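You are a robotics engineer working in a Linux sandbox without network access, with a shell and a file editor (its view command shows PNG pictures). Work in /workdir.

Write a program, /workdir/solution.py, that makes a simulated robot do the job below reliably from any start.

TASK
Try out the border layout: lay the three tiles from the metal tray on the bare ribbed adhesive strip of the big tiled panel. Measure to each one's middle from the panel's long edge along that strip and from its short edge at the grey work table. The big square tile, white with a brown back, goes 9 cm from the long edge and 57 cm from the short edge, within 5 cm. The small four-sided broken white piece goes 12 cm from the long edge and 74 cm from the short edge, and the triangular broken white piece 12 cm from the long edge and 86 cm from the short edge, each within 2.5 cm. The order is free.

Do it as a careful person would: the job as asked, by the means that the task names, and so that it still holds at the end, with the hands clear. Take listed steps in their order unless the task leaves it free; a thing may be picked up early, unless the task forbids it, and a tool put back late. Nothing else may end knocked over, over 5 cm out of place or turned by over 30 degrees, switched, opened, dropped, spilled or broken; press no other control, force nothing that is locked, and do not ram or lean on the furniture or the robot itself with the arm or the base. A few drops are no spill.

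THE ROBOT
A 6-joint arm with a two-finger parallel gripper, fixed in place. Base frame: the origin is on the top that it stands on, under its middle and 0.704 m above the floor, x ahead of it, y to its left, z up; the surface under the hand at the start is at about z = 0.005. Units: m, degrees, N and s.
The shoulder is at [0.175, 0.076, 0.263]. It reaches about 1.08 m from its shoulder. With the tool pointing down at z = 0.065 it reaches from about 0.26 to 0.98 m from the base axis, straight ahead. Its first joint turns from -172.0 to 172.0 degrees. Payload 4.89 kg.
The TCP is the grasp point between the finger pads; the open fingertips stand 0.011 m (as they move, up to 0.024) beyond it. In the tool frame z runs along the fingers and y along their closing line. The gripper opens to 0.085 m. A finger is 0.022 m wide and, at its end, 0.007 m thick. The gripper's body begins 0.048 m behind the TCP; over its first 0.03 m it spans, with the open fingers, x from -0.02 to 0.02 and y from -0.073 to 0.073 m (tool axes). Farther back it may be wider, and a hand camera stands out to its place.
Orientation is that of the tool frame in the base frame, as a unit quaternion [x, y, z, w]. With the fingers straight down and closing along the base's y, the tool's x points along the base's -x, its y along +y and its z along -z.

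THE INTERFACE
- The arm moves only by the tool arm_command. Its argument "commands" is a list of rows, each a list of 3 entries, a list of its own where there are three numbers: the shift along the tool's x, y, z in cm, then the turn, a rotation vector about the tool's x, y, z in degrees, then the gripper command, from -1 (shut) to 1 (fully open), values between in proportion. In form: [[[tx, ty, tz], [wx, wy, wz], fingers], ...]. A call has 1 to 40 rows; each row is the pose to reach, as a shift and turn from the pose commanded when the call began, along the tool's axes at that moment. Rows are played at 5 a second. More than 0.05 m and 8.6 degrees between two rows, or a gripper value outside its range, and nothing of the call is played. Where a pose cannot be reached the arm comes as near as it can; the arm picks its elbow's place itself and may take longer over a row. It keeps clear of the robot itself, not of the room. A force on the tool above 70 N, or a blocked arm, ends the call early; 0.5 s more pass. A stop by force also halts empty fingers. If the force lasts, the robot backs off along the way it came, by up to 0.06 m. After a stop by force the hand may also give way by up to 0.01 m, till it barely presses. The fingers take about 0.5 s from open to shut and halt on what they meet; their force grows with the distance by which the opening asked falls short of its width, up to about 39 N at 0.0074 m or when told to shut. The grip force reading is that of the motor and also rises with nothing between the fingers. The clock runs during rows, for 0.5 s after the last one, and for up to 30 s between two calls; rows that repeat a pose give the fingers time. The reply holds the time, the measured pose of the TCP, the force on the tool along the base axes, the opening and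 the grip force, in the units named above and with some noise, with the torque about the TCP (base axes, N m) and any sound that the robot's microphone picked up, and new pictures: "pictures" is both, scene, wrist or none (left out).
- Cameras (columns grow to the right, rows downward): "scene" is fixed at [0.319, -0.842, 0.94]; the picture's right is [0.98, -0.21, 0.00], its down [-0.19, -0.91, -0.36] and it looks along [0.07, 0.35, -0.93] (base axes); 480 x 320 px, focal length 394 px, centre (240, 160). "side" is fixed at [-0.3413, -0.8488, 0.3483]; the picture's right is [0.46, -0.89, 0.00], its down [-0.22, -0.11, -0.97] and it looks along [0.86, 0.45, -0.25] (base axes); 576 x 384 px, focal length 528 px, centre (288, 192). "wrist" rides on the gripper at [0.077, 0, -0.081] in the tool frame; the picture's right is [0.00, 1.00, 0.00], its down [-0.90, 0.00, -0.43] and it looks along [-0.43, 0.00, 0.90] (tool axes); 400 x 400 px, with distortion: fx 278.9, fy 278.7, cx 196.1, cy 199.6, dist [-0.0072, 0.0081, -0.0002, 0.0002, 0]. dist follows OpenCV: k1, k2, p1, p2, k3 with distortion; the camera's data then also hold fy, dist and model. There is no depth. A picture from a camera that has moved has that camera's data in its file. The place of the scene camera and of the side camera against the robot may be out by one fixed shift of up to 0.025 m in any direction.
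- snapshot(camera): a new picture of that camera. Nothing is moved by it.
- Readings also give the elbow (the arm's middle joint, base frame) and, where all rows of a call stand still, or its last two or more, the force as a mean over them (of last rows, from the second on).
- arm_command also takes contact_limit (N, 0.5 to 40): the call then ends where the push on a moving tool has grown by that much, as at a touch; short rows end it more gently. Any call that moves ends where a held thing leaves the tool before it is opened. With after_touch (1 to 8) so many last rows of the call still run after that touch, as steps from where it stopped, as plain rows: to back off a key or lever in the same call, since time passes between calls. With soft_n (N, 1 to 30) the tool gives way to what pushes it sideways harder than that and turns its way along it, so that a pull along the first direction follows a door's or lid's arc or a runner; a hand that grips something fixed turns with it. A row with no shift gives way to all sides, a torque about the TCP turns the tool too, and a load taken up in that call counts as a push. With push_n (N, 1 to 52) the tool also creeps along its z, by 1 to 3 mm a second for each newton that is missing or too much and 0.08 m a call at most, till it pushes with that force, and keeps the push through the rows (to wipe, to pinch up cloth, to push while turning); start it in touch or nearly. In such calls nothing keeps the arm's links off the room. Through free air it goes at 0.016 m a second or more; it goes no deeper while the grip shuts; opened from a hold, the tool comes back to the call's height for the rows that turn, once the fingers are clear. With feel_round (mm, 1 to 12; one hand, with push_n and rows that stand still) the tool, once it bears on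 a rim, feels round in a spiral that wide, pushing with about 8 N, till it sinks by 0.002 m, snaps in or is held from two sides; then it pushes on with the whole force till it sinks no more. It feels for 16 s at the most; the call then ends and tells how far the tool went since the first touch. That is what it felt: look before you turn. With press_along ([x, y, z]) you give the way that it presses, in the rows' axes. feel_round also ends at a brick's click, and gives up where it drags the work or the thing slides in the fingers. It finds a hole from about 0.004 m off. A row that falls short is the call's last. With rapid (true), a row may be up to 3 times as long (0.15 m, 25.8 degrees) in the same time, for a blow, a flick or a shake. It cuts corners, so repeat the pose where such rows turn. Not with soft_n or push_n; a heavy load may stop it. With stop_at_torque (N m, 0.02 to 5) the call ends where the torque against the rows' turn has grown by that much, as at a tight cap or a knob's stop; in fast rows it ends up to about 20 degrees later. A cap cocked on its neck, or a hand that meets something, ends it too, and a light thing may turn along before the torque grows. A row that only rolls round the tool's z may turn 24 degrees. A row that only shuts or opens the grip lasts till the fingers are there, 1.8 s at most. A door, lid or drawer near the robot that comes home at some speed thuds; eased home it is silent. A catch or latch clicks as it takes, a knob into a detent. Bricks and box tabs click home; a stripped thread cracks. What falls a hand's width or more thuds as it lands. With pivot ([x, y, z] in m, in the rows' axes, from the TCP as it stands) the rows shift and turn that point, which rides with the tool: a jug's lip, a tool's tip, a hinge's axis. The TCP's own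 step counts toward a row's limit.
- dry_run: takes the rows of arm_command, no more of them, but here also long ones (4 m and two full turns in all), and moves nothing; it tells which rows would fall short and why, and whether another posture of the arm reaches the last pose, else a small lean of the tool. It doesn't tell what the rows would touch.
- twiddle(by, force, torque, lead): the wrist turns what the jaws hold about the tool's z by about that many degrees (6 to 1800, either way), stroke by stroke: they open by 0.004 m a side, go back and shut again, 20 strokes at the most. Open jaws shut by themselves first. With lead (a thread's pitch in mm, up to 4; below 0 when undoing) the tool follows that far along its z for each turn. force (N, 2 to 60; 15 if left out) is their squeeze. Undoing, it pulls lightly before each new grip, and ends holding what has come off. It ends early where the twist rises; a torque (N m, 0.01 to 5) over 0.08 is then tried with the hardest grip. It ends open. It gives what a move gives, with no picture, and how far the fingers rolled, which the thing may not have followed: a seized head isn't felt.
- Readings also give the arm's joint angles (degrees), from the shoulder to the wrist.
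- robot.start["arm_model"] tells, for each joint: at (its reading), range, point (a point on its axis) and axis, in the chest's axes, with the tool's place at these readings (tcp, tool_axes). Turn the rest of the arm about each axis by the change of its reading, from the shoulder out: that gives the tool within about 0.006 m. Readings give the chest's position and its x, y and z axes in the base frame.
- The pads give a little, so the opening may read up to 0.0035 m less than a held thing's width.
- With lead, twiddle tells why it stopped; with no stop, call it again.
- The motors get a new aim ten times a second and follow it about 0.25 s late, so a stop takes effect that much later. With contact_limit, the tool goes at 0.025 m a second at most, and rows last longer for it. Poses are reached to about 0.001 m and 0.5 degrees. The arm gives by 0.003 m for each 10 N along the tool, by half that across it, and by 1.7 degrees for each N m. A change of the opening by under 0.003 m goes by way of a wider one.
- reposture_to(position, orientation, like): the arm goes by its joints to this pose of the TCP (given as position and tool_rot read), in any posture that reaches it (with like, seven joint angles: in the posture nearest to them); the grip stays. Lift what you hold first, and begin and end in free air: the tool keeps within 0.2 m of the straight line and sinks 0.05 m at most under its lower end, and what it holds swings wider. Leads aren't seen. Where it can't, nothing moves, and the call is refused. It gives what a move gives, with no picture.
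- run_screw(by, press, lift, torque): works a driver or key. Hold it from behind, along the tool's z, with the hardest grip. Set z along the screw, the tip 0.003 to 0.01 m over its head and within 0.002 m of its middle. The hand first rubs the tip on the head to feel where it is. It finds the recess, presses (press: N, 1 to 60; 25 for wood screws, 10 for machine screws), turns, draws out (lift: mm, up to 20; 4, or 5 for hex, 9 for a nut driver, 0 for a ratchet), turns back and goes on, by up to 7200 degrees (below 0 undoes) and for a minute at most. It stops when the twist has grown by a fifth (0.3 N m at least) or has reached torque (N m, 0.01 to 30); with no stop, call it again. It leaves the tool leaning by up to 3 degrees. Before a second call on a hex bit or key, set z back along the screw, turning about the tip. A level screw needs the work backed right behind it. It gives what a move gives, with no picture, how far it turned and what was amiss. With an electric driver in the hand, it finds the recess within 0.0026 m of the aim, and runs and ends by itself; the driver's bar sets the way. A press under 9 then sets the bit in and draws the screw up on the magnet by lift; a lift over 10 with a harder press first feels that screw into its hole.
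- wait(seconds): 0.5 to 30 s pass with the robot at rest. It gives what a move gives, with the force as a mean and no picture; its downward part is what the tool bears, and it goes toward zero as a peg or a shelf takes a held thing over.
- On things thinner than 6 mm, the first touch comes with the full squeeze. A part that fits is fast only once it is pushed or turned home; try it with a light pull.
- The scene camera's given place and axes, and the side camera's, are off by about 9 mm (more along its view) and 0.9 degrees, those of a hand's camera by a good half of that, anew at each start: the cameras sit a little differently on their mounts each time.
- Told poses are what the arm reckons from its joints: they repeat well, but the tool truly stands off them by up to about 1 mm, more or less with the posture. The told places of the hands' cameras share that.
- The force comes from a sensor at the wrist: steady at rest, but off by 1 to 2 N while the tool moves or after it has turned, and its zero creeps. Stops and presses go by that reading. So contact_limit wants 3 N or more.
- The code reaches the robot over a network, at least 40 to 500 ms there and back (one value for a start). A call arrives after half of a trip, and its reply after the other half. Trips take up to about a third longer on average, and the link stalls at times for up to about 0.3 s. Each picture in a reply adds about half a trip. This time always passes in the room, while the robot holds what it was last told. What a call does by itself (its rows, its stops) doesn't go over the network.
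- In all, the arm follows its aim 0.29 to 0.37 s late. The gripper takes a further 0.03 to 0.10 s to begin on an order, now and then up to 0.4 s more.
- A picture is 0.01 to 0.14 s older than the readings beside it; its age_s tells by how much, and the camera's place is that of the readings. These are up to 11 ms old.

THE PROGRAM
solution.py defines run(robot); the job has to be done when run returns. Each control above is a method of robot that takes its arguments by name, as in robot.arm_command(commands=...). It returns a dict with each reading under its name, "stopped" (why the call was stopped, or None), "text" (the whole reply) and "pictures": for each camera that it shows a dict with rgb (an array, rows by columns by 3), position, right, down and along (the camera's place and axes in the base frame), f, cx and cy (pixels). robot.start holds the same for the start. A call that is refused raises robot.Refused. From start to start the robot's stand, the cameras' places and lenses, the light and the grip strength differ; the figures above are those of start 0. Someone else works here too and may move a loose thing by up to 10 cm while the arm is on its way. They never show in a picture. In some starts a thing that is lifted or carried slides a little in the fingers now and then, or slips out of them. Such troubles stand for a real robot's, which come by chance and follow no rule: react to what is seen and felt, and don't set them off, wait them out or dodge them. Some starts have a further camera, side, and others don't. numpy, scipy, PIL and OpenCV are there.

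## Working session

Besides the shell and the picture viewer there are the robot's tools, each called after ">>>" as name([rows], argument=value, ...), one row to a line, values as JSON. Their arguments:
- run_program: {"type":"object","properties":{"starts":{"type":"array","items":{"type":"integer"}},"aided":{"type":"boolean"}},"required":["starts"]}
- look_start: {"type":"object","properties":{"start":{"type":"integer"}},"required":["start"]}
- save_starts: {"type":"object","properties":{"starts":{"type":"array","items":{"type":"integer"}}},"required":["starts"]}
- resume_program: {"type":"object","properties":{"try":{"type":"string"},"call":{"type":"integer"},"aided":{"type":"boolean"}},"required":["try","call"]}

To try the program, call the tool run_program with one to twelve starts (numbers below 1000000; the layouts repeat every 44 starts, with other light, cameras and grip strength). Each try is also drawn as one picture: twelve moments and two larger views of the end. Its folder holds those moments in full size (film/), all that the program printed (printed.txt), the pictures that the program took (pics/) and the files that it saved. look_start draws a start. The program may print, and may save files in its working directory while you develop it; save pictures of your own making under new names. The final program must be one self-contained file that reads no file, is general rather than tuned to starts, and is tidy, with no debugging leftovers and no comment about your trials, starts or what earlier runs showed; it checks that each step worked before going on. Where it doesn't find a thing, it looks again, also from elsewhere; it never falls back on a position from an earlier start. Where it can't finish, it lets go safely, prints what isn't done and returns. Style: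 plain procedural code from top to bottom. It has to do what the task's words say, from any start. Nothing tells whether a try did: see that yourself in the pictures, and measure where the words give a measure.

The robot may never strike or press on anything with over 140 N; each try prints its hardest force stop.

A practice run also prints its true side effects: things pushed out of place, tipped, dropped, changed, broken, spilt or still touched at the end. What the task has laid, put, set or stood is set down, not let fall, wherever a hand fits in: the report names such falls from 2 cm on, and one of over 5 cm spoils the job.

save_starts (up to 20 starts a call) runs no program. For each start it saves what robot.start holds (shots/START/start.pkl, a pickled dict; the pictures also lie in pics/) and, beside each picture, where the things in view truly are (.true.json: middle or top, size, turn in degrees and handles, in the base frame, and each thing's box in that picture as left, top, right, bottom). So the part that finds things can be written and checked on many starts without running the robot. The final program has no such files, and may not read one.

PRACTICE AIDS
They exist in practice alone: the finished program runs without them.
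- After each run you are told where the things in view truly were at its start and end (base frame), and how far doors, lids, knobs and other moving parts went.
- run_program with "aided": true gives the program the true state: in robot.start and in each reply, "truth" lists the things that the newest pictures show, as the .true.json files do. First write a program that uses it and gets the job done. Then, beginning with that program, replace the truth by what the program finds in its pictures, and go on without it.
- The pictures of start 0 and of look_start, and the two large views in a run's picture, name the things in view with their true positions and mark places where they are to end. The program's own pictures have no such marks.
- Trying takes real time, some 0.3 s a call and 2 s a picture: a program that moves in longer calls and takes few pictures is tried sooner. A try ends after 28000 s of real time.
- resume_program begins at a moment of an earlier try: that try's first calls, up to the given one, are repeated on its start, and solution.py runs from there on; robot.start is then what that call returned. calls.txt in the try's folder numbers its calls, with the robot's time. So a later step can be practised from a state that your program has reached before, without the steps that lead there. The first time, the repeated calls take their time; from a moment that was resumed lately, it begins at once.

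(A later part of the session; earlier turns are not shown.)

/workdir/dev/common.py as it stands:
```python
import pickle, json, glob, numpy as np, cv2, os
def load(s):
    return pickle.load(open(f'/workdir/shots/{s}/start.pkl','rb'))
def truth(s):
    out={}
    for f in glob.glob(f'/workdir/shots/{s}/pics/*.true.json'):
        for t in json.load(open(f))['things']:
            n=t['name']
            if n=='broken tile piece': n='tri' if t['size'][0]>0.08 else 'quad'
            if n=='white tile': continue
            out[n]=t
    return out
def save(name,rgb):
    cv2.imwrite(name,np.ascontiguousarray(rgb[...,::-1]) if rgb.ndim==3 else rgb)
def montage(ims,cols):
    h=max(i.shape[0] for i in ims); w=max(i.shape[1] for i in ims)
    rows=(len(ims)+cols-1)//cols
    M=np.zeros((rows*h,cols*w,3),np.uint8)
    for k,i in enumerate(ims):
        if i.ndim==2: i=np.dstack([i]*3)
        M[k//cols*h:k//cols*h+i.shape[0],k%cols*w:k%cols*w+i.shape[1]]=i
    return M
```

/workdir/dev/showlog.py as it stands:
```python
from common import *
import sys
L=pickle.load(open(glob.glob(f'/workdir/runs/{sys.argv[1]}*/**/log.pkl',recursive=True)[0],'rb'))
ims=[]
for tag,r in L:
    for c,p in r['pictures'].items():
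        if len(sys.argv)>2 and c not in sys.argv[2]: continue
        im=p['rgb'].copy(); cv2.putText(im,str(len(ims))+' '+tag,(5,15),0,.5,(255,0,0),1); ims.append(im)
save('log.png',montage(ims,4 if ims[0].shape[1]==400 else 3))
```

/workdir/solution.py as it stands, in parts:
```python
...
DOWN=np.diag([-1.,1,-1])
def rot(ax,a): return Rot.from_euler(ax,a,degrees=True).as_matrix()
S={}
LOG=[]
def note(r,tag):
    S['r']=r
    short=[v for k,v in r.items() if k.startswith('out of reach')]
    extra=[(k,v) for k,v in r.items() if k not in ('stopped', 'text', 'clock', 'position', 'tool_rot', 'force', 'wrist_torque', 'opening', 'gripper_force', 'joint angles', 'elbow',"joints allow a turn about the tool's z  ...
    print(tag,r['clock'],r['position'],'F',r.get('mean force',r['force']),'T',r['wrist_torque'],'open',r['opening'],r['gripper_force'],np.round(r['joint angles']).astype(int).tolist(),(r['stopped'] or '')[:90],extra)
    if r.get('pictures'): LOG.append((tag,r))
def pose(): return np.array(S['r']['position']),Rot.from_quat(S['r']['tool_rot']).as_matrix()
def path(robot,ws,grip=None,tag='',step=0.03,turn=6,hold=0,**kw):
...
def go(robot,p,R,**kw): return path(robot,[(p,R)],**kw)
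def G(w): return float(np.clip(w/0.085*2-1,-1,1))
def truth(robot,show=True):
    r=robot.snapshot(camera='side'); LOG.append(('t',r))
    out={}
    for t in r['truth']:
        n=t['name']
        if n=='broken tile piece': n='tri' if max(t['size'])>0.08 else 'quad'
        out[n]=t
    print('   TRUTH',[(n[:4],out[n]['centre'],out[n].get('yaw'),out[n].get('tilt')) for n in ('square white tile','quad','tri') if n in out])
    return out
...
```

```bash
cd /workdir/runs; head -42 006_start0/printed.txt | cut -c1-230; echo; head -30 006_start1/printed.txt | cut -c1-260; cd ../dev; python3 showlog.py 006_start0 side
```

```text
a 2.2 [0.375, -0.5441, 0.27] F [-0.1, 0.1, -0.2] T [0.0, 0.0, -0.01] open 0.0853 0.1 [-72, 21, 0, 91, 112, 90, -72]  []
   TRUTH [('squa', [0.58, -0.675, 0.124], -99.0, 90), ('quad', [0.495, -0.533, 0.02], 180.0, 0), ('tri', [0.587, -0.545, 0.02], 180.0, 0)]
look 4.9 [0.4307, -0.6746, 0.2641] F [0.29, -0.52, 0.15] T [-0.01, -0.01, -0.01] open 0.0853 0.0 [-71, 40, 0, 62, 102, 90, -71]  []
hover 7.3 [0.5795, -0.6753, 0.2637] F [0.24, 0.07, 0.16] T [0.03, -0.08, 0.0] open 0.05 0.1 [-62, 55, 0, 35, 90, 90, -62]  []
   TRUTH [('squa', [0.58, -0.675, 0.124], -99.0, 90), ('quad', [0.495, -0.533, 0.02], 180.0, 0), ('tri', [0.587, -0.545, 0.02], 180.0, 0)]
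hover 8.8 [0.5794, -0.6753, 0.2637] F [-0.2, -0.5, 0.0] T [0.05, -0.03, 0.0] open 0.05 0.0 [-62, 55, 0, 35, 90, 90, -62]  []
down 12.5 [0.5808, -0.6747, 0.2142] F [0.24, -0.15, 0.67] T [-0.01, 0.04, 0.0] open 0.05 0.1 [-61, 56, 0, 41, 97, 90, -61]  []
close 13.8 [0.5796, -0.6746, 0.2132] F [0.3, 0.2, 0.3] T [0.0, 0.05, 0.01] open 0.0158 0.1 [-62, 56, 0, 41, 97, 90, -62]  []
close 15.5 [0.5798, -0.6756, 0.2132] F [-1.52, 1.01, 0.39] T [0.11, 0.07, 0.06] open 0.0076 39.0 [-62, 56, 0, 40, 96, 90, -62]  []
lift 18.6 [0.5804, -0.6745, 0.2711] F [0.32, 0.17, -5.3] T [-0.02, 0.04, -0.02] open 0.0076 38.9 [-61, 55, 0, 34, 89, 90, -61]  []
   TRUTH [('squa', [0.581, -0.675, 0.181], 63.0, 90), ('quad', [0.495, -0.533, 0.02], -180.0, 0), ('tri', [0.588, -0.545, 0.02], -180.0, 0)]
out 21.5 [0.3604, -0.6741, 0.2703] F [0.4, 0.0, -5.3] T [0.02, 0.05, 0.0] open 0.0076 38.8 [-76, 35, 0, 69, 105, 90, -76]  []
yaw 25.6 [0.3354, -0.7397, 0.2488] F [3.1, 1.2, -8.8] T [-0.09, 0.47, -0.1] open 0.0076 38.9 [-79, 44, 0, 57, 101, 90, 10]  []
pitch 30.1 [0.1517, -0.7405, 0.0794] F [-2.38, 2.48, -9.38] T [-0.02, -0.2, -0.33] open 0.0076 38.5 [-111, 61, 0, 68, 78, 26, -54]  []
   TRUTH [('squa', [0.24, -0.741, 0.053], 180.0, 17), ('quad', [0.495, -0.533, 0.02], -180.0, 0), ('tri', [0.588, -0.545, 0.02], -180.0, 0)]
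over 33.7 [0.153, -0.5097, 0.0731] F [-2.7, 2.21, -10.06] T [-0.01, -0.25, -0.29] open 0.0076 38.6 [-120, 43, 0, 110, 90, 33, -67]  []
   TRUTH [('squa', [0.245, -0.508, 0.049], -179.0, 15), ('quad', [0.495, -0.533, 0.02], -180.0, 0), ('tri', [0.588, -0.545, 0.02], -180.0, 0)]
touch 37.3 [0.1525, -0.5102, 0.0577] F [0.1, -0.1, -4.2] T [0.02, 0.4, -0.01] open 0.0076 38.9 [-120, 45, 0, 110, 92, 33, -67] stopped in row 13: the force on the tool changed by as much as was asked; the commanded po [('stopped i
lay 40.2 [0.1466, -0.5096, 0.0137] F [-1.42, 0.09, -2.86] T [-0.01, 0.18, 0.04] open 0.0076 39.0 [-122, 59, 0, 99, 70, 32, -88]  []
   TRUTH [('squa', [0.242, -0.508, 0.011], -179.0, 2), ('quad', [0.495, -0.533, 0.02], -180.0, 0), ('tri', [0.588, -0.545, 0.02], -180.0, 0)]
flat 42.4 [0.1461, -0.5098, 0.0083] F [-1.2, 1.88, -6.33] T [-0.13, 0.14, 0.13] open 0.0076 38.7 [-122, 61, 0, 98, 68, 32, -90]  []
open 44.1 [0.1464, -0.5098, 0.0096] F [-1.13, 0.34, 0.18] T [-0.02, 0.0, -0.01] open 0.018 0.1 [-122, 60, 0, 98, 69, 32, -89]  []
   TRUTH [('squa', [0.241, -0.508, 0.008], -179.0, 0), ('quad', [0.495, -0.533, 0.02], -180.0, 0), ('tri', [0.588, -0.545, 0.02], -180.0, 0)]
back 46.9 [0.1022, -0.5104, 0.0091] F [-0.81, 0.33, 0.32] T [-0.01, 0.04, -0.05] open 0.018 0.1 [-126, 61, 0, 95, 66, 36, -90]  []
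   TRUTH [('squa', [0.241, -0.508, 0.008], -179.0, 0), ('quad', [0.495, -0.533, 0.02], -180.0, 0), ('tri', [0.588, -0.545, 0.02], -180.0, 0)]
away 49.5 [0.1013, -0.6594, 0.0899] F [-0.9, 0.2, 0.3] T [-0.03, 0.02, 0.0] open 0.018 0.0 [-118, 64, 0, 67, 42, 28, -90]  []
up 53.7 [0.2753, -0.721, 0.15] F [5.2, 0.2, 0.8] T [-0.03, 0.74, -0.02] open 0.018 0.2 [-84, 43, 0, 74, 118, 90, 6]  []
   TRUTH [('squa', [0.241, -0.508, 0.008], -179.0, 0), ('quad', [0.495, -0.533, 0.02], -180.0, 0), ('tri', [0.588, -0.545, 0.02], -180.0, 0)]
look 58.5 [0.3954, -0.5328, 0.1197] F [2.94, -1.6, 4.79] T [0.2, 0.37, 0.08] open 0.0853 0.1 [-70, 32, 0, 100, 132, 90, -70]  []
hover 60.7 [0.4948, -0.5323, 0.0797] F [3.07, -1.66, 4.67] T [0.15, 0.34, 0.08] open 0.0853 0.1 [-62, 41, 0, 90, 131, 90, -62]  []
   TRUTH [('squa', [0.241, -0.508, 0.008], -179.0, 0), ('quad', [0.495, -0.533, 0.02], -180.0, 0), ('tri', [0.588, -0.545, 0.02], -180.0, 0)]
hover 62.3 [0.4945, -0.5336, 0.0603] F [3.0, -1.5, 5.4] T [0.17, 0.4, 0.1] open 0.0752 0.0 [-62, 43, 0, 90, 134, 90, -62]  []
down 64.8 [0.4955, -0.533, 0.0379] F [0.0, 0.1, -0.3] T [-0.02, -0.02, -0.01] open 0.0752 0.0 [-62, 45, 0, 91, 136, 90, -62]  []
close 67.0 [0.4957, -0.5327, 0.0384] F [-0.04, -0.5, 1.5] T [-0.09, -0.03, -0.02] open 0.0472 39.1 [-62, 45, 0, 91, 136, 90, -62]  []
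lift 69.2 [0.495, -0.5331, 0.0724] F [-0.14, 0.06, -1.3] T [0.05, -0.01, -0.01] open 0.0472 39.1 [-62, 42, 0, 90, 132, 90, -62]  []
   TRUTH [('squa', [0.241, -0.508, 0.008], -179.0, 0), ('quad', [0.495, -0.533, 0.054], -174.0, 0), ('tri', [0.588, -0.545, 0.02], 180.0, 0)]
carry 72.2 [0.2929, -0.6839, 0.0731] F [0.2, 0.1, -1.2] T [0.0, 0.03, -0.01] open 0.0472 38.4 [-82, 46, 0, 83, 129, 90, -82]  []
lower 74.0 [0.2921, -0.6812, 0.0348] F [0.07, -0.14, -0.84] T [0.0, -0.02, 0.01] open 0.0472 38.3 [-82, 49, 0, 84, 133, 90, -82]  []
touch 77.1 [0.2927, -0.6815, 0.0269] F [-0.2, -0.1, 0.3] T [-0.02, -0.02, -0.03] open 0.0472 38.1 [-82, 50, 0, 84, 133, 90, -82] stopped in row 11: the force on the tool changed by as much as was asked; the commanded po [('stopped
open 78.6 [0.2927, -0.6815, 0.0269] F [-0.09, -0.08, 0.07] T [0.01, 0.05, -0.03] open 0.0619 0.1 [-82, 50, 0, 84, 133, 90, -82]  []
up 80.5 [0.2928, -0.6819, 0.0968] F [0.02, 0.19, -0.48] T [-0.02, -0.03, -0.02] open 0.0619 0.1 [-82, 44, 0, 83, 126, 90, -82]  []
   TRUTH [('squa', [0.241, -0.508, 0.008], -179.0, 0), ('quad', [0.293, -0.681, 0.008], -173.0, 0), ('tri', [0.588, -0.545, 0.02], 180.0, 0)]

a 2.9 [0.3253, -0.6431, 0.2702] F [-0.3, 0.4, -0.1] T [-0.07, -0.05, 0.0] open 0.0853 0.1 [-79, 30, 0, 78, 108, 90, -79]  []
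   TRUTH [('squa', [0.53, -0.775, 0.124], -99.0, 90), ('quad', [0.445, -0.633, 0.02], 180.0, 0), ('tri', [0.537, -0.645, 0.02], 180.0, 0)]
look 5.1 [0.3799, -0.7751, 0.2634] F [0.6, 0.91, 0.06] T [-0.24, 0.02, -0.07] open 0.0853 0.1 [-80, 49, 0, 48, 99, 78, -80]  []
hover 7.4 [0.5303, -0.7743, 0.2644] F [0.35, 1.13, -0.1] T [-0.12, 0.04, -0.04] open 0.05 0.0 [-70, 64, 0, 20, 88, 79, -70]  []
   TRUTH [('squa', [0.53, -0.775, 0.124], -99.0, 90), ('quad', [0.445, -0.633, 0.02], 180.0, 0), ('tri', [0.537, -0.645, 0.02], 180.0, 0)]
hover 8.4 [0.5293, -0.7756, 0.264] F [0.5, 1.4, -0.2] T [-0.18, 0.05, -0.06] open 0.05 0.1 [-70, 65, 0, 18, 86, 79, -70]  []
down 12.0 [0.5304, -0.7749, 0.2136] F [-0.36, -0.13, 0.27] T [0.01, -0.04, 0.01] open 0.05 0.1 [-70, 63, 0, 28, 96, 79, -70]  []
close 13.1 [0.5304, -0.7749, 0.2135] F [-0.4, -0.2, 0.4] T [0.03, -0.03, 0.01] open 0.0159 0.0 [-70, 63, 0, 28, 96, 79, -70]  []
close 14.4 [0.5298, -0.7753, 0.2133] F [0.94, 0.11, 0.22] T [0.03, 0.01, 0.0] open 0.0076 29.0 [-70, 63, 0, 28, 96, 79, -70]  []
lift 17.2 [0.5305, -0.775, 0.2701] F [-0.45, -0.21, -5.5] T [0.04, -0.05, 0.0] open 0.0076 28.2 [-70, 64, 0, 18, 87, 79, -70]  []
   TRUTH [('squa', [0.53, -0.775, 0.18], 107.0, 90), ('quad', [0.445, -0.633, 0.02], 180.0, 0), ('tri', [0.537, -0.645, 0.02], 180.0, 0)]
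out 19.6 [0.3098, -0.7752, 0.2715] F [0.0, -0.1, -5.3] T [0.03, 0.02, 0.0] open 0.0076 28.7 [-85, 45, 0, 53, 99, 78, -85]  []
yaw 23.5 [0.2846, -0.741, 0.2488] F [3.1, -2.0, -9.1] T [0.11, 0.45, 0.04] open 0.0076 28.8 [-83, 36, 0, 75, 123, 91, 7]  []
pitch 27.8 [0.1005, -0.739, 0.0799] F [6.27, 4.69, -7.36] T [-0.24, 0.42, -0.66] open 0.0076 28.9 [-116, 57, 0, 80, 98, 20, -44]  []
   TRUTH [('squa', [0.186, -0.739, 0.054], 180.0, 17), ('quad', [0.445, -0.633, 0.02], 180.0, 0), ('tri', [0.537, -0.645, 0.02], 180.0, 0)]
over 30.2 [0.1016, -0.6104, 0.0729] F [6.32, 5.22, -7.56] T [-0.23, 0.34, -0.66] open 0.0076 28.9 [-122, 48, 0, 101, 96, 24, -59]  []
   TRUTH [('squa', [0.188, -0.609, 0.05], -180.0, 15), ('quad', [0.445, -0.633, 0.02], 180.0, 0), ('tri', [0.537, -0.645, 0.02], 180.0, 0)]
touch 33.6 [0.1017, -0.6095, 0.0563] F [0.8, 0.4, -4.6] T [-0.09, 0.38, -0.07] open 0.0076 28.8 [-122, 50, 0, 101, 98, 24, -59] stopped in row 13: the force on the tool changed by as much as was asked; the commanded po [('stopped in row 13', "the force on the 
lay 36.3 [0.0958, -0.6103, 0.0137] F [-0.18, 1.58, -2.94] T [-0.14, 0.17, -0.21] open 0.0076 28.3 [-123, 63, 0, 88, 64, 21, -87]  []
   TRUTH [('squa', [0.185, -0.61, 0.011], -180.0, 2), ('quad', [0.445, -0.633, 0.02], 180.0, 0), ('tri', [0.537, -0.645, 0.02], 180.0, 0)]
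flat 37.9 [0.0954, -0.6107, 0.0083] F [0.45, -1.23, -4.33] T [-0.01, 0.19, -0.29] open 0.0076 29.0 [-123, 64, 0, 86, 60, 21, -90]  []
open 39.4 [0.0952, -0.6094, 0.0092] F [0.02, 1.43, 0.46] T [0.02, 0.03, -0.23] open 0.0181 0.0 [-123, 64, 0, 85, 59, 21, -90]  []
   TRUTH [('squa', [0.185, -0.609, 0.008], -180.0, 0), ('quad', [0.445, -0.633, 0.02], 180.0, 0), ('tri', [0.537, -0.645, 0.02], 180.0, 0)]
back 41.8 [0.0511, -0.6099, 0.0091] F [0.51, 1.08, 0.56] T [0.04, 0.05, -0.15] open 0.0181 0.0 [-126, 65, 0, 82, 58, 24, -90]  []
   TRUTH [('squa', [0.185, -0.609, 0.008], -180.0, 0), ('quad', [0.445, -0.633, 0.02], 180.0, 0), ('tri', [0.537, -0.645, 0.02], 180.0, 0)]
away 43.8 [0.0513, -0.7602, 0.0889] F [0.7, 1.7, 0.7] T [0.03, 0.08, -0.27] open 0.0181 0.0 [-119, 72, 0, 50, 32, 18, -89]  []
up 47.8 [0.2242, -0.7207, 0.1498] F [-2.8, -7.3, -1.6] T [0.97, -0.32, 0.02] open 0.0181 0.0 [-88, 42, 0, 77, 119, 90, 2]  []
   TRUTH [('squa', [0.185, -0.609, 0.008], -180.0, 0), ('quad', [0.445, -0.633, 0.02], 180.0, 0), ('tri', [0.537, -0.645, 0.02], 180.0, 0)]
look 52.1 [0.3451, -0.6323, 0.1206] F [-6.71, -5.92, 2.01] T [0.84, -0.9, -0.12] open 0.0853 0.1 [-77, 39, 0, 88, 126, 90, -77]  []
hover 54.1 [0.4444, -0.6332, 0.0796] F [-6.34, -6.02, 2.31] T [0.81, -0.91, -0.13] open 0.0853 0.0 [-69, 47, 0, 79, 126, 90, -69]  []
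```

View /workdir/dev/log.png

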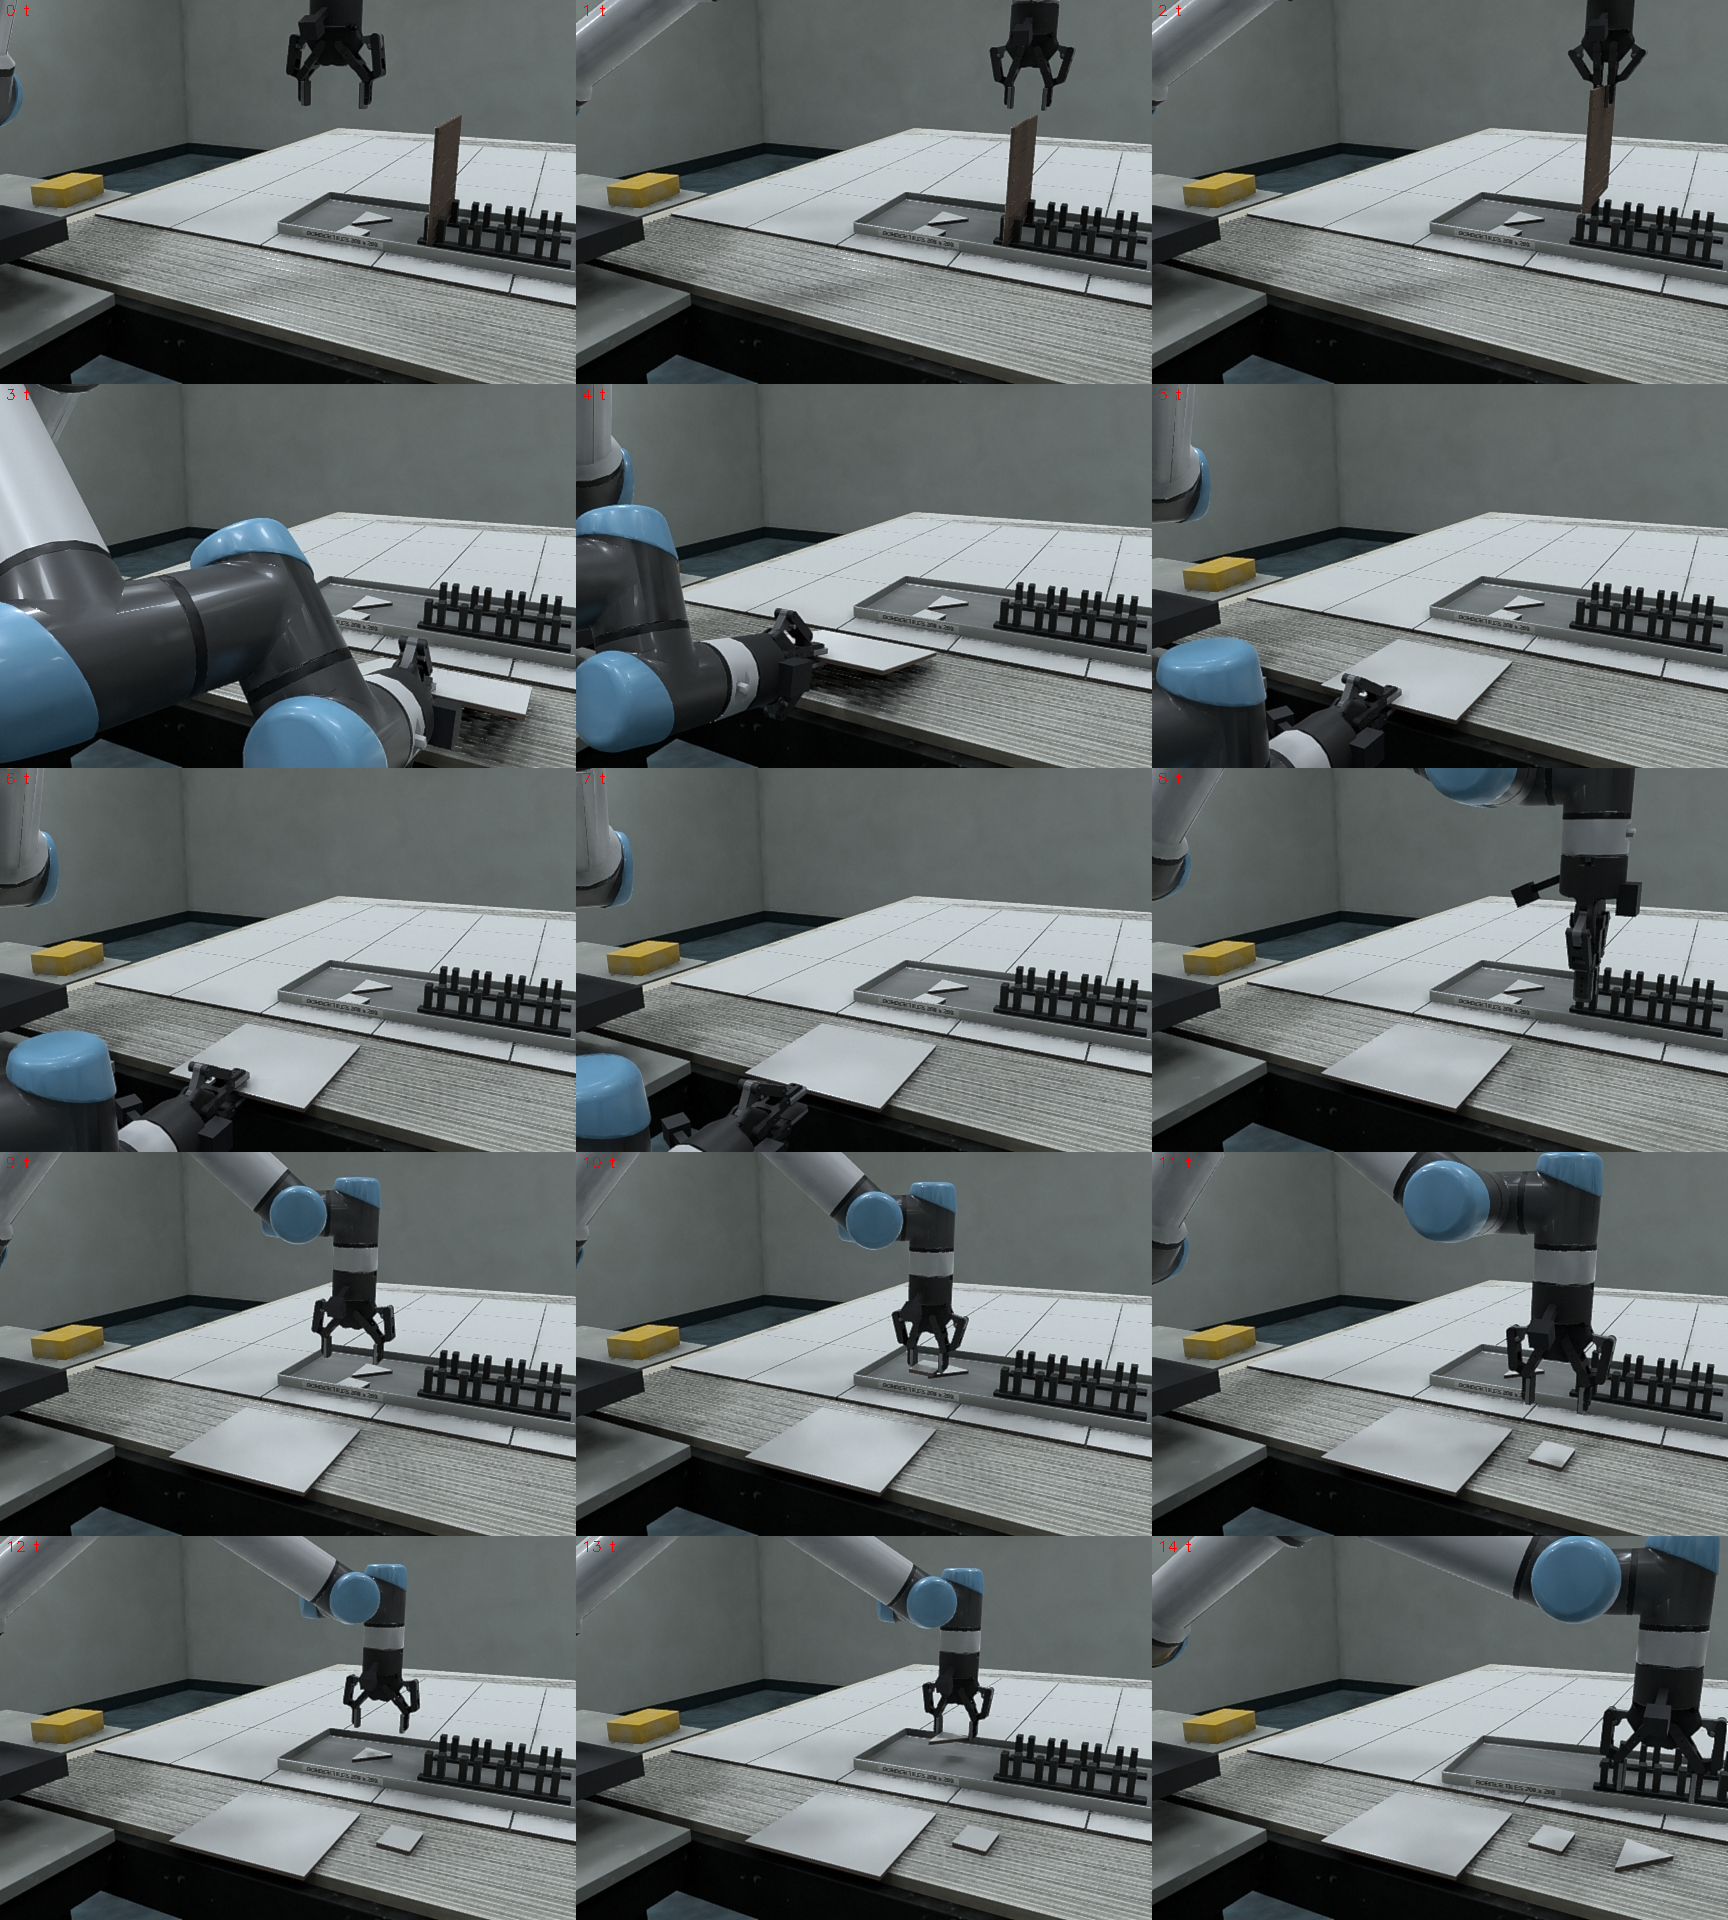

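```bash
cd /workdir; python3 - <<'E'
s=open('solution.py').read()
s=s[:s.index('def truth(')]
s=s.replace("S={}\n","S={}\nOUT=open('dbg.txt','w')\ndef print(*a): OUT.write(' '.join(map(str,a))+'\\n'); OUT.flush()\n")
s=s.replace("    if r.get('pictures'): LOG","    S['T']=things(r)\n    if r.get('pictures'): LOG")
s+='''
def things(r):
    out={}
    for t in r.get('truth',[]):
        n=t['name']
        if n=='broken tile piece': n='tri' if max(t['size'])>0.08 else 'quad'
        out[n]=t
    print('   TRUTH',[(n[:4],out[n]['centre'],out[n].get('yaw'),out[n].get('tilt')) for n in ('square white tile','quad','tri') if n in out])
    return {**S.get('T',{}),**out}
def run(robot):
    try: main(robot)
    finally: pickle.dump(LOG,open('log.pkl','wb'))
def main(robot):
    r=robot.start; S.update(r=r,g=1); note(r,'start')
    P=[t for t in r['truth'] if t['name']=='tiled panel'][0]
    c=np.array([P['centre'][0]-P['size'][0]/2,P['centre'][1]+P['size'][1]/2,0])
    go(robot,[.15,-.55,.28],DOWN,tag='long1',pictures='wrist')
    go(robot,c+[.17,-.18,.25],DOWN,tag='short',pictures='wrist')
    go(robot,c+[.18,-.5,.25],rot('z',-90)@DOWN,tag='long2',pictures='wrist')
    t=np.array(S['T']['square white tile']['centre'])
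    phi=12 if c[1]<-.03 else 5
    K=rot('y',-phi)@DOWN
    go(robot,t+[-.08,.16,.17],rot('z',-60)@DOWN,tag='tile0',pictures='wrist')
    go(robot,t+[-.15,0,.16],K,tag='tile1',pictures='wrist')
    go(robot,t+[0,0,.14],K,tag='tile2',pictures='wrist')
    t=np.array(S['T']['square white tile']['centre'])
    go(robot,t+[0,0,.14],K,tag='hover',grip=G(.05))
    d=.034; L=.199-d+.024
    g=t+[0,0,L-.0995]
    go(robot,g,K,tag='down',step=.005,contact_limit=6,hold=3)
    go(robot,g,K,grip=G(.016),tag='close',hold=1)
    go(robot,g,K,grip=-1,tag='close',hold=2)
    go(robot,g+[0,0,.057],K,tag='lift',step=.008,hold=3,pictures='wrist')
    foot=c+[.199-d-.005,-.566,.009]
    def tp(f,a):
        Rt=rot('y',-a)@rot('z',-90)
        return f+Rt[:,2]*L,Rt@K
    go(robot,g+[-.22,0,.057],K,tag='out')
    f2=np.array([foot[0],-.74,.03])
    path(robot,[tp(f2+[0,0,.03],0)],tag='yaw')
    path(robot,[tp(f2,a) for a in range(0,76,5)],tag='pitch')
    path(robot,[tp(foot+[0,0,.015],75)],tag='over',hold=3,pictures='wrist')
    path(robot,[tp(foot+[0,0,-.004],75)],tag='touch',step=.0015,contact_limit=3)
    path(robot,[tp(foot+[0,0,.001],a) for a in range(75,90,2)],tag='lay',hold=3)
    p,R=tp(foot,90)
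    go(robot,p,R,tag='flat',hold=3)
    go(robot,p,R,grip=G(.018),tag='open',hold=3)
    go(robot,p+[-.045,0,0],R,tag='back',step=.008)
    go(robot,p+[-.045,-.15,.08],R,tag='away')
    go(robot,[c[0]+.1,-.72,.15],rot('z',-60)@DOWN,tag='up',grip=1)
    go(robot,c+[0,-.566,.2],DOWN,tag='laid',pictures='wrist')
    go(robot,c+[-.065,-.566,.08],DOWN,tag='pre')
    go(robot,c+[-.065,-.566,.01],DOWN,tag='pre')
    go(robot,c+[-.022,-.566,.01],DOWN,tag='push',step=.003,contact_limit=20)
    go(robot,c+[-.035,-.566,.01],DOWN,tag='post')
    go(robot,c+[-.035,-.566,.08],DOWN,tag='post')
    for n,goal,off in (('quad',[.117,-.738],[0,0]),('tri',[.117,-.85],[.025,0])):
        t=np.array(S['T'][n]['centre'])
        if n=='quad': go(robot,t+[.04,.1,.15],rot('z',-90)@DOWN,grip=1,tag='look0',pictures='wrist')
        go(robot,t+[-.1,0,.12],DOWN,grip=1,tag='look',pictures='wrist')
        t=np.array(S['T'][n]['centre'])
        go(robot,t+[*off,.07],DOWN,grip=1,tag='hover',pictures='wrist')
        t=np.array(S['T'][n]['centre'])
        go(robot,t+[*off,.04],DOWN,tag='hover',grip=G(.075))
        g=t+[*off,.018]
        go(robot,g,DOWN,tag='down',step=.003,contact_limit=4)
        go(robot,g,DOWN,grip=-1,tag='close',hold=2)
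        go(robot,g+[0,0,.03],DOWN,tag='lift',step=.01,hold=2)
        q=c+[goal[0]+off[0],goal[1]+off[1],g[2]-.011]
        go(robot,[q[0],g[1],g[2]+.03],DOWN,tag='carry')
        go(robot,[q[0],q[1],g[2]+.01],DOWN,tag='carry')
        go(robot,q+[0,0,.008],DOWN,tag='lower',pictures='wrist')
        go(robot,q+[0,0,-.006],DOWN,tag='touch',step=.001,contact_limit=3)
        p,R=pose()
        go(robot,p,R,grip=G(S['r']['opening']+.015),tag='open',hold=1)
        go(robot,p+[0,0,.02],R,tag='up')
        go(robot,p+[-.05,.03,.1],R,tag='up',grip=1,pictures='wrist')
'''
open('solution.py','w').write(s)
E
cp solution.py dev/aided1.py
```

```text
(no output)
```

>>> run_program(starts=[2,3,4,5,6,7,8,9,10,11,12,13], aided=true)

```text
start 2: the program ran to its end; ended at 135 s after 55 calls; force stops 0; side effects: none; picture: runs/007_start2/film.png
truly, at the start (base frame, m): square white tile middle [0.53, -0.725, 0.124], turned -99.0 degrees; third border spot on the panel top [0.236, -0.556, 0.005], turned 180.0 degrees; broken tile piece middle [0.537, -0.595, 0.02], turned 180.0 degrees; tiled panel middle [0.972, -1.222, -0.007], turned 180.0 degrees; broken tile piece middle [0.445, -0.583, 0.02], turned 180.0 degrees
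truly, at the end (base frame, m): square white tile middle [0.21, -0.559, 0.008], turned -180.0 degrees; third border spot on the panel top [0.236, -0.556, 0.005], turned 180.0 degrees; broken tile piece middle [0.241, -0.844, 0.008], turned 180.0 degrees; tiled panel middle [0.972, -1.222, -0.007], turned 180.0 degrees; broken tile piece middle [0.243, -0.732, 0.008], turned -175.0 degrees; white tile middle [0.491, -0.759, 0.008], turned 180.0 degrees; white tile middle [0.491, -0.961, 0.008], turned 180.0 degrees; side tray middle [0.53, -0.7, 0.04], turned -90.0 degrees; white tile middle [0.491, -0.557, 0.008], turned 180.0 degrees

start 3: the program ran to its end; ended at 151 s after 55 calls; force stops 0; side effects: none; picture: runs/007_start3/film.png
truly, at the start (base frame, m): square white tile middle [0.58, -0.675, 0.124], turned -99.0 degrees; third border spot on the panel top [0.286, -0.506, 0.005], turned -180.0 degrees; broken tile piece middle [0.587, -0.545, 0.02], turned 180.0 degrees; tiled panel middle [1.023, -1.172, -0.007], turned -180.0 degrees; broken tile piece middle [0.495, -0.533, 0.02], turned 180.0 degrees
truly, at the end (base frame, m): square white tile middle [0.26, -0.509, 0.008], turned 180.0 degrees; third border spot on the panel top [0.286, -0.506, 0.005], turned -180.0 degrees; broken tile piece middle [0.293, -0.794, 0.008], turned 180.0 degrees; tiled panel middle [1.023, -1.172, -0.007], turned -180.0 degrees; broken tile piece middle [0.292, -0.683, 0.008], turned -169.0 degrees; white tile middle [0.541, -0.709, 0.008], turned 180.0 degrees; white tile middle [0.541, -0.911, 0.008], turned 180.0 degrees; side tray middle [0.58, -0.65, 0.04], turned -90.0 degrees; white tile middle [0.541, -0.506, 0.008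], turned -180.0 degrees

start 4: the program ran to its end; ended at 135 s after 55 calls; force stops 0; side effects: none; picture: runs/007_start4/film.png
truly, at the start (base frame, m): square white tile middle [0.53, -0.775, 0.124], turned -99.0 degrees; third border spot on the panel top [0.236, -0.606, 0.005], turned 180.0 degrees; broken tile piece middle [0.537, -0.645, 0.02], turned 180.0 degrees; tiled panel middle [0.972, -1.272, -0.007], turned 180.0 degrees; broken tile piece middle [0.445, -0.633, 0.02], turned 180.0 degrees
truly, at the end (base frame, m): square white tile middle [0.21, -0.61, 0.008], turned -180.0 degrees; third border spot on the panel top [0.236, -0.606, 0.005], turned 180.0 degrees; broken tile piece middle [0.242, -0.894, 0.008], turned -180.0 degrees; tiled panel middle [0.972, -1.272, -0.007], turned 180.0 degrees; broken tile piece middle [0.242, -0.782, 0.008], turned -171.0 degrees; white tile middle [0.491, -0.809, 0.008], turned 180.0 degrees; white tile middle [0.491, -1.011, 0.008], turned 180.0 degrees; side tray middle [0.53, -0.75, 0.04], turned -90.0 degrees; white tile middle [0.491, -0.607, 0.008], turned 180.0 degrees

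start 5: the program ran to its end; ended at 126 s after 55 calls; force stops 0; side effects: none; picture: runs/007_start5/film.png
truly, at the start (base frame, m): square white tile middle [0.53, -0.725, 0.124], turned -99.0 degrees; third border spot on the panel top [0.236, -0.556, 0.005], turned -180.0 degrees; broken tile piece middle [0.537, -0.595, 0.02], turned 180.0 degrees; tiled panel middle [0.973, -1.222, -0.007], turned -180.0 degrees; broken tile piece middle [0.445, -0.583, 0.02], turned 180.0 degrees; tile behind the corner tile middle [0.491, -0.354, 0.008], turned -180.0 degrees; front right corner tile middle [0.491, -0.152, 0.008], turned -180.0 degrees; white tile middle [0.491, -0.556, 0.008], turned -180.0 degrees
truly, at the end (base frame, m): square white tile middle [0.211, -0.56, 0.008], turned 180.0 degrees; third border spot on the panel top [0.236, -0.556, 0.005], turned -180.0 degrees; broken tile piece middle [0.244, -0.844, 0.008], turned 180.0 degrees; tiled panel middle [0.973, -1.222, -0.007], turned -180.0 degrees; broken tile piece middle [0.243, -0.732, 0.008], turned -176.0 degrees; white tile middle [0.491, -0.759, 0.008], turned 180.0 degrees; white tile middle [0.491, -0.961, 0.008], turned 180.0 degrees; side tray middle [0.53, -0.7, 0.04], turned -90.0 degrees; white tile middle [0.491, -0.556, 0.008], turned -180.0 degrees

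start 6: the program ran to its end; ended at 132 s after 55 calls; force stops 0; side effects: none; picture: runs/007_start6/film.png
truly, at the start (base frame, m): square white tile middle [0.58, -0.675, 0.124], turned -99.0 degrees; third border spot on the panel top [0.286, -0.506, 0.005], turned 180.0 degrees; broken tile piece middle [0.587, -0.545, 0.02], turned 180.0 degrees; tiled panel middle [1.022, -1.172, -0.007], turned 180.0 degrees; broken tile piece middle [0.495, -0.533, 0.02], turned 180.0 degrees
truly, at the end (base frame, m): square white tile middle [0.259, -0.51, 0.008], turned 180.0 degrees; third border spot on the panel top [0.286, -0.506, 0.005], turned 180.0 degrees; broken tile piece middle [0.291, -0.794, 0.008], turned 180.0 degrees; tiled panel middle [1.022, -1.172, -0.007], turned 180.0 degrees; broken tile piece middle [0.291, -0.682, 0.008], turned -176.0 degrees; white tile middle [0.541, -0.709, 0.008], turned 180.0 degrees; white tile middle [0.541, -0.911, 0.008], turned 180.0 degrees; side tray middle [0.58, -0.65, 0.04], turned -90.0 degrees; white tile middle [0.541, -0.507, 0.008], turned 180.0 degrees

start 7: the program ran to its end; ended at 129 s after 55 calls; force stops 0; side effects: none; picture: runs/007_start7/film.png
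truly, at the start (base frame, m): square white tile middle [0.53, -0.775, 0.124], turned -99.0 degrees; third border spot on the panel top [0.236, -0.606, 0.005], turned -180.0 degrees; broken tile piece middle [0.537, -0.645, 0.02], turned 180.0 degrees; tiled panel middle [0.973, -1.272, -0.007], turned -180.0 degrees; broken tile piece middle [0.445, -0.633, 0.02], turned 180.0 degrees; tile behind the corner tile middle [0.491, -0.404, 0.008], turned -180.0 degrees; white tile middle [0.491, -0.606, 0.008], turned -180.0 degrees; front right corner tile middle [0.491, -0.202, 0.008], turned -180.0 degrees
truly, at the end (base frame, m): square white tile middle [0.211, -0.608, 0.008], turned -180.0 degrees; third border spot on the panel top [0.236, -0.606, 0.005], turned -180.0 degrees; broken tile piece middle [0.451, -0.648, 0.02], turned 176.0 degrees; tiled panel middle [0.973, -1.272, -0.007], turned -180.0 degrees; broken tile piece middle [0.243, -0.782, 0.008], turned -168.0 degrees; white tile middle [0.491, -0.809, 0.008], turned 180.0 degrees; white tile middle [0.491, -1.011, 0.008], turned 180.0 degrees; side tray middle [0.53, -0.75, 0.04], turned -90.0 degrees; white tile middle [0.491, -0.606, 0.008], turned -180.0 degrees

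start 8: the program ran to its end; ended at 142 s after 55 calls; force stops 0; side effects: none; picture: runs/007_start8/film.png
truly, at the start (base frame, m): square white tile middle [0.53, -0.725, 0.124], turned -99.0 degrees; third border spot on the panel top [0.236, -0.556, 0.005], turned -180.0 degrees; broken tile piece middle [0.537, -0.595, 0.02], turned 180.0 degrees; tiled panel middle [0.973, -1.222, -0.007], turned -180.0 degrees; broken tile piece middle [0.445, -0.583, 0.02], turned 180.0 degrees
truly, at the end (base frame, m): square white tile middle [0.211, -0.558, 0.008], turned -179.0 degrees; third border spot on the panel top [0.236, -0.556, 0.005], turned -180.0 degrees; broken tile piece middle [0.243, -0.844, 0.008], turned 179.0 degrees; tiled panel middle [0.973, -1.222, -0.007], turned -180.0 degrees; broken tile piece middle [0.244, -0.732, 0.008], turned -173.0 degrees; white tile middle [0.491, -0.759, 0.008], turned 180.0 degrees; white tile middle [0.491, -0.961, 0.008], turned 180.0 degrees; side tray middle [0.53, -0.7, 0.04], turned -90.0 degrees; white tile middle [0.491, -0.556, 0.008], turned -180.0 degrees

start 9: the program ran to its end; ended at 125 s after 55 calls; force stops 0; side effects: none; picture: runs/007_start9/film.png
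truly, at the start (base frame, m): square white tile middle [0.58, -0.675, 0.124], turned -99.0 degrees; third border spot on the panel top [0.286, -0.506, 0.005], turned -180.0 degrees; broken tile piece middle [0.587, -0.545, 0.02], turned 180.0 degrees; tiled panel middle [1.023, -1.172, -0.007], turned -180.0 degrees; broken tile piece middle [0.495, -0.533, 0.02], turned 180.0 degrees
truly, at the end (base frame, m): square white tile middle [0.261, -0.51, 0.008], turned -180.0 degrees; third border spot on the panel top [0.286, -0.506, 0.005], turned -180.0 degrees; broken tile piece middle [0.291, -0.794, 0.008], turned -180.0 degrees; tiled panel middle [1.023, -1.172, -0.007], turned -180.0 degrees; broken tile piece middle [0.293, -0.682, 0.008], turned -169.0 degrees; white tile middle [0.541, -0.709, 0.008], turned 180.0 degrees; white tile middle [0.541, -0.911, 0.008], turned 180.0 degrees; side tray middle [0.58, -0.65, 0.04], turned -90.0 degrees; white tile middle [0.541, -0.506, 0.008], turned -180.0 degrees

start 10: the program ran to its end; ended at 124 s after 55 calls; force stops 0; side effects: none; picture: runs/007_start10/film.png
truly, at the start (base frame, m): square white tile middle [0.53, -0.775, 0.124], turned -99.0 degrees; third border spot on the panel top [0.236, -0.606, 0.005], turned -180.0 degrees; broken tile piece middle [0.537, -0.645, 0.02], turned 180.0 degrees; tiled panel middle [0.973, -1.272, -0.007], turned -180.0 degrees; broken tile piece middle [0.445, -0.633, 0.02], turned 180.0 degrees
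truly, at the end (base frame, m): square white tile middle [0.211, -0.61, 0.008], turned 180.0 degrees; third border spot on the panel top [0.236, -0.606, 0.005], turned -180.0 degrees; broken tile piece middle [0.242, -0.894, 0.008], turned 180.0 degrees; tiled panel middle [0.973, -1.272, -0.007], turned -180.0 degrees; broken tile piece middle [0.242, -0.782, 0.008], turned -175.0 degrees; white tile middle [0.491, -0.809, 0.008], turned 180.0 degrees; white tile middle [0.491, -1.011, 0.008], turned 180.0 degrees; side tray middle [0.53, -0.75, 0.04], turned -90.0 degrees; white tile middle [0.491, -0.606, 0.008], turned -180.0 degrees

start 11: the program ran to its end; ended at 143 s after 55 calls; force stops 0; side effects: none; picture: runs/007_start11/film.png
truly, at the start (base frame, m): square white tile middle [0.53, -0.725, 0.124], turned -99.0 degrees; third border spot on the panel top [0.236, -0.556, 0.005], turned -180.0 degrees; broken tile piece middle [0.537, -0.595, 0.02], turned 180.0 degrees; tiled panel middle [0.973, -1.222, -0.007], turned -180.0 degrees; broken tile piece middle [0.445, -0.583, 0.02], turned 180.0 degrees; tile behind the corner tile middle [0.491, -0.354, 0.008], turned -180.0 degrees; front right corner tile middle [0.491, -0.152, 0.008], turned -180.0 degrees; white tile middle [0.794, -0.354, 0.008], turned -180.0 degrees; white tile middle [0.491, -0.556, 0.008], turned -180.0 degrees
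truly, at the end (base frame, m): square white tile middle [0.211, -0.56, 0.008], turned -180.0 degrees; third border spot on the panel top [0.236, -0.556, 0.005], turned -180.0 degrees; broken tile piece middle [0.242, -0.843, 0.008], turned 177.0 degrees; tiled panel middle [0.973, -1.222, -0.007], turned -180.0 degrees; broken tile piece middle [0.242, -0.732, 0.008], turned -179.0 degrees; white tile middle [0.491, -0.759, 0.008], turned 180.0 degrees; white tile middle [0.491, -0.961, 0.008], turned 180.0 degrees; side tray middle [0.53, -0.7, 0.04], turned -90.0 degrees; white tile middle [0.491, -0.556, 0.008], turned -180.0 degrees

start 12: the program ran to its end; ended at 148 s after 55 calls; force stops 0; side effects: none; picture: runs/007_start12/film.png
truly, at the start (base frame, m): square white tile middle [0.58, -0.675, 0.124], turned -99.0 degrees; third border spot on the panel top [0.286, -0.506, 0.005], turned -180.0 degrees; broken tile piece middle [0.587, -0.545, 0.02], turned 180.0 degrees; tiled panel middle [1.023, -1.172, -0.007], turned -180.0 degrees; broken tile piece middle [0.495, -0.533, 0.02], turned 180.0 degrees
truly, at the end (base frame, m): square white tile middle [0.262, -0.51, 0.008], turned 180.0 degrees; third border spot on the panel top [0.286, -0.506, 0.005], turned -180.0 degrees; broken tile piece middle [0.292, -0.794, 0.008], turned 180.0 degrees; tiled panel middle [1.023, -1.172, -0.007], turned -180.0 degrees; broken tile piece middle [0.295, -0.682, 0.008], turned -173.0 degrees; white tile middle [0.541, -0.709, 0.008], turned 180.0 degrees; white tile middle [0.541, -0.911, 0.008], turned 180.0 degrees; side tray middle [0.58, -0.65, 0.04], turned -90.0 degrees; white tile middle [0.541, -0.506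, 0.008], turned -180.0 degrees

start 13: the program ran to its end; ended at 131 s after 55 calls; force stops 0; side effects: none; picture: runs/007_start13/film.png
truly, at the start (base frame, m): square white tile middle [0.53, -0.775, 0.124], turned -99.0 degrees; third border spot on the panel top [0.236, -0.606, 0.005], turned -180.0 degrees; broken tile piece middle [0.537, -0.645, 0.02], turned 180.0 degrees; tiled panel middle [0.973, -1.272, -0.007], turned -180.0 degrees; broken tile piece middle [0.445, -0.633, 0.02], turned 180.0 degrees; front right corner tile middle [0.491, -0.202, 0.008], turned -180.0 degrees; tile behind the corner tile middle [0.491, -0.404, 0.008], turned -180.0 degrees; tiling sponge middle [0.425, 0.07, 0.023]; tile left of the corner tile middle [0.794, -0.201, 0.008], turned 180.0 degrees
truly, at the end (base frame, m): square white tile middle [0.211, -0.61, 0.008], turned 180.0 degrees; third border spot on the panel top [0.236, -0.606, 0.005], turned -180.0 degrees; broken tile piece middle [0.242, -0.895, 0.008], turned -180.0 degrees; tiled panel middle [0.973, -1.272, -0.007], turned -180.0 degrees; broken tile piece middle [0.24, -0.782, 0.008], turned -173.0 degrees; white tile middle [0.491, -0.809, 0.008], turned 180.0 degrees; white tile middle [0.491, -1.011, 0.008], turned 180.0 degrees; side tray middle [0.53, -0.75, 0.04], turned -90.0 degrees; white tile middle [0.491, -0.606, 0.008], turned -180.0 degrees
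```

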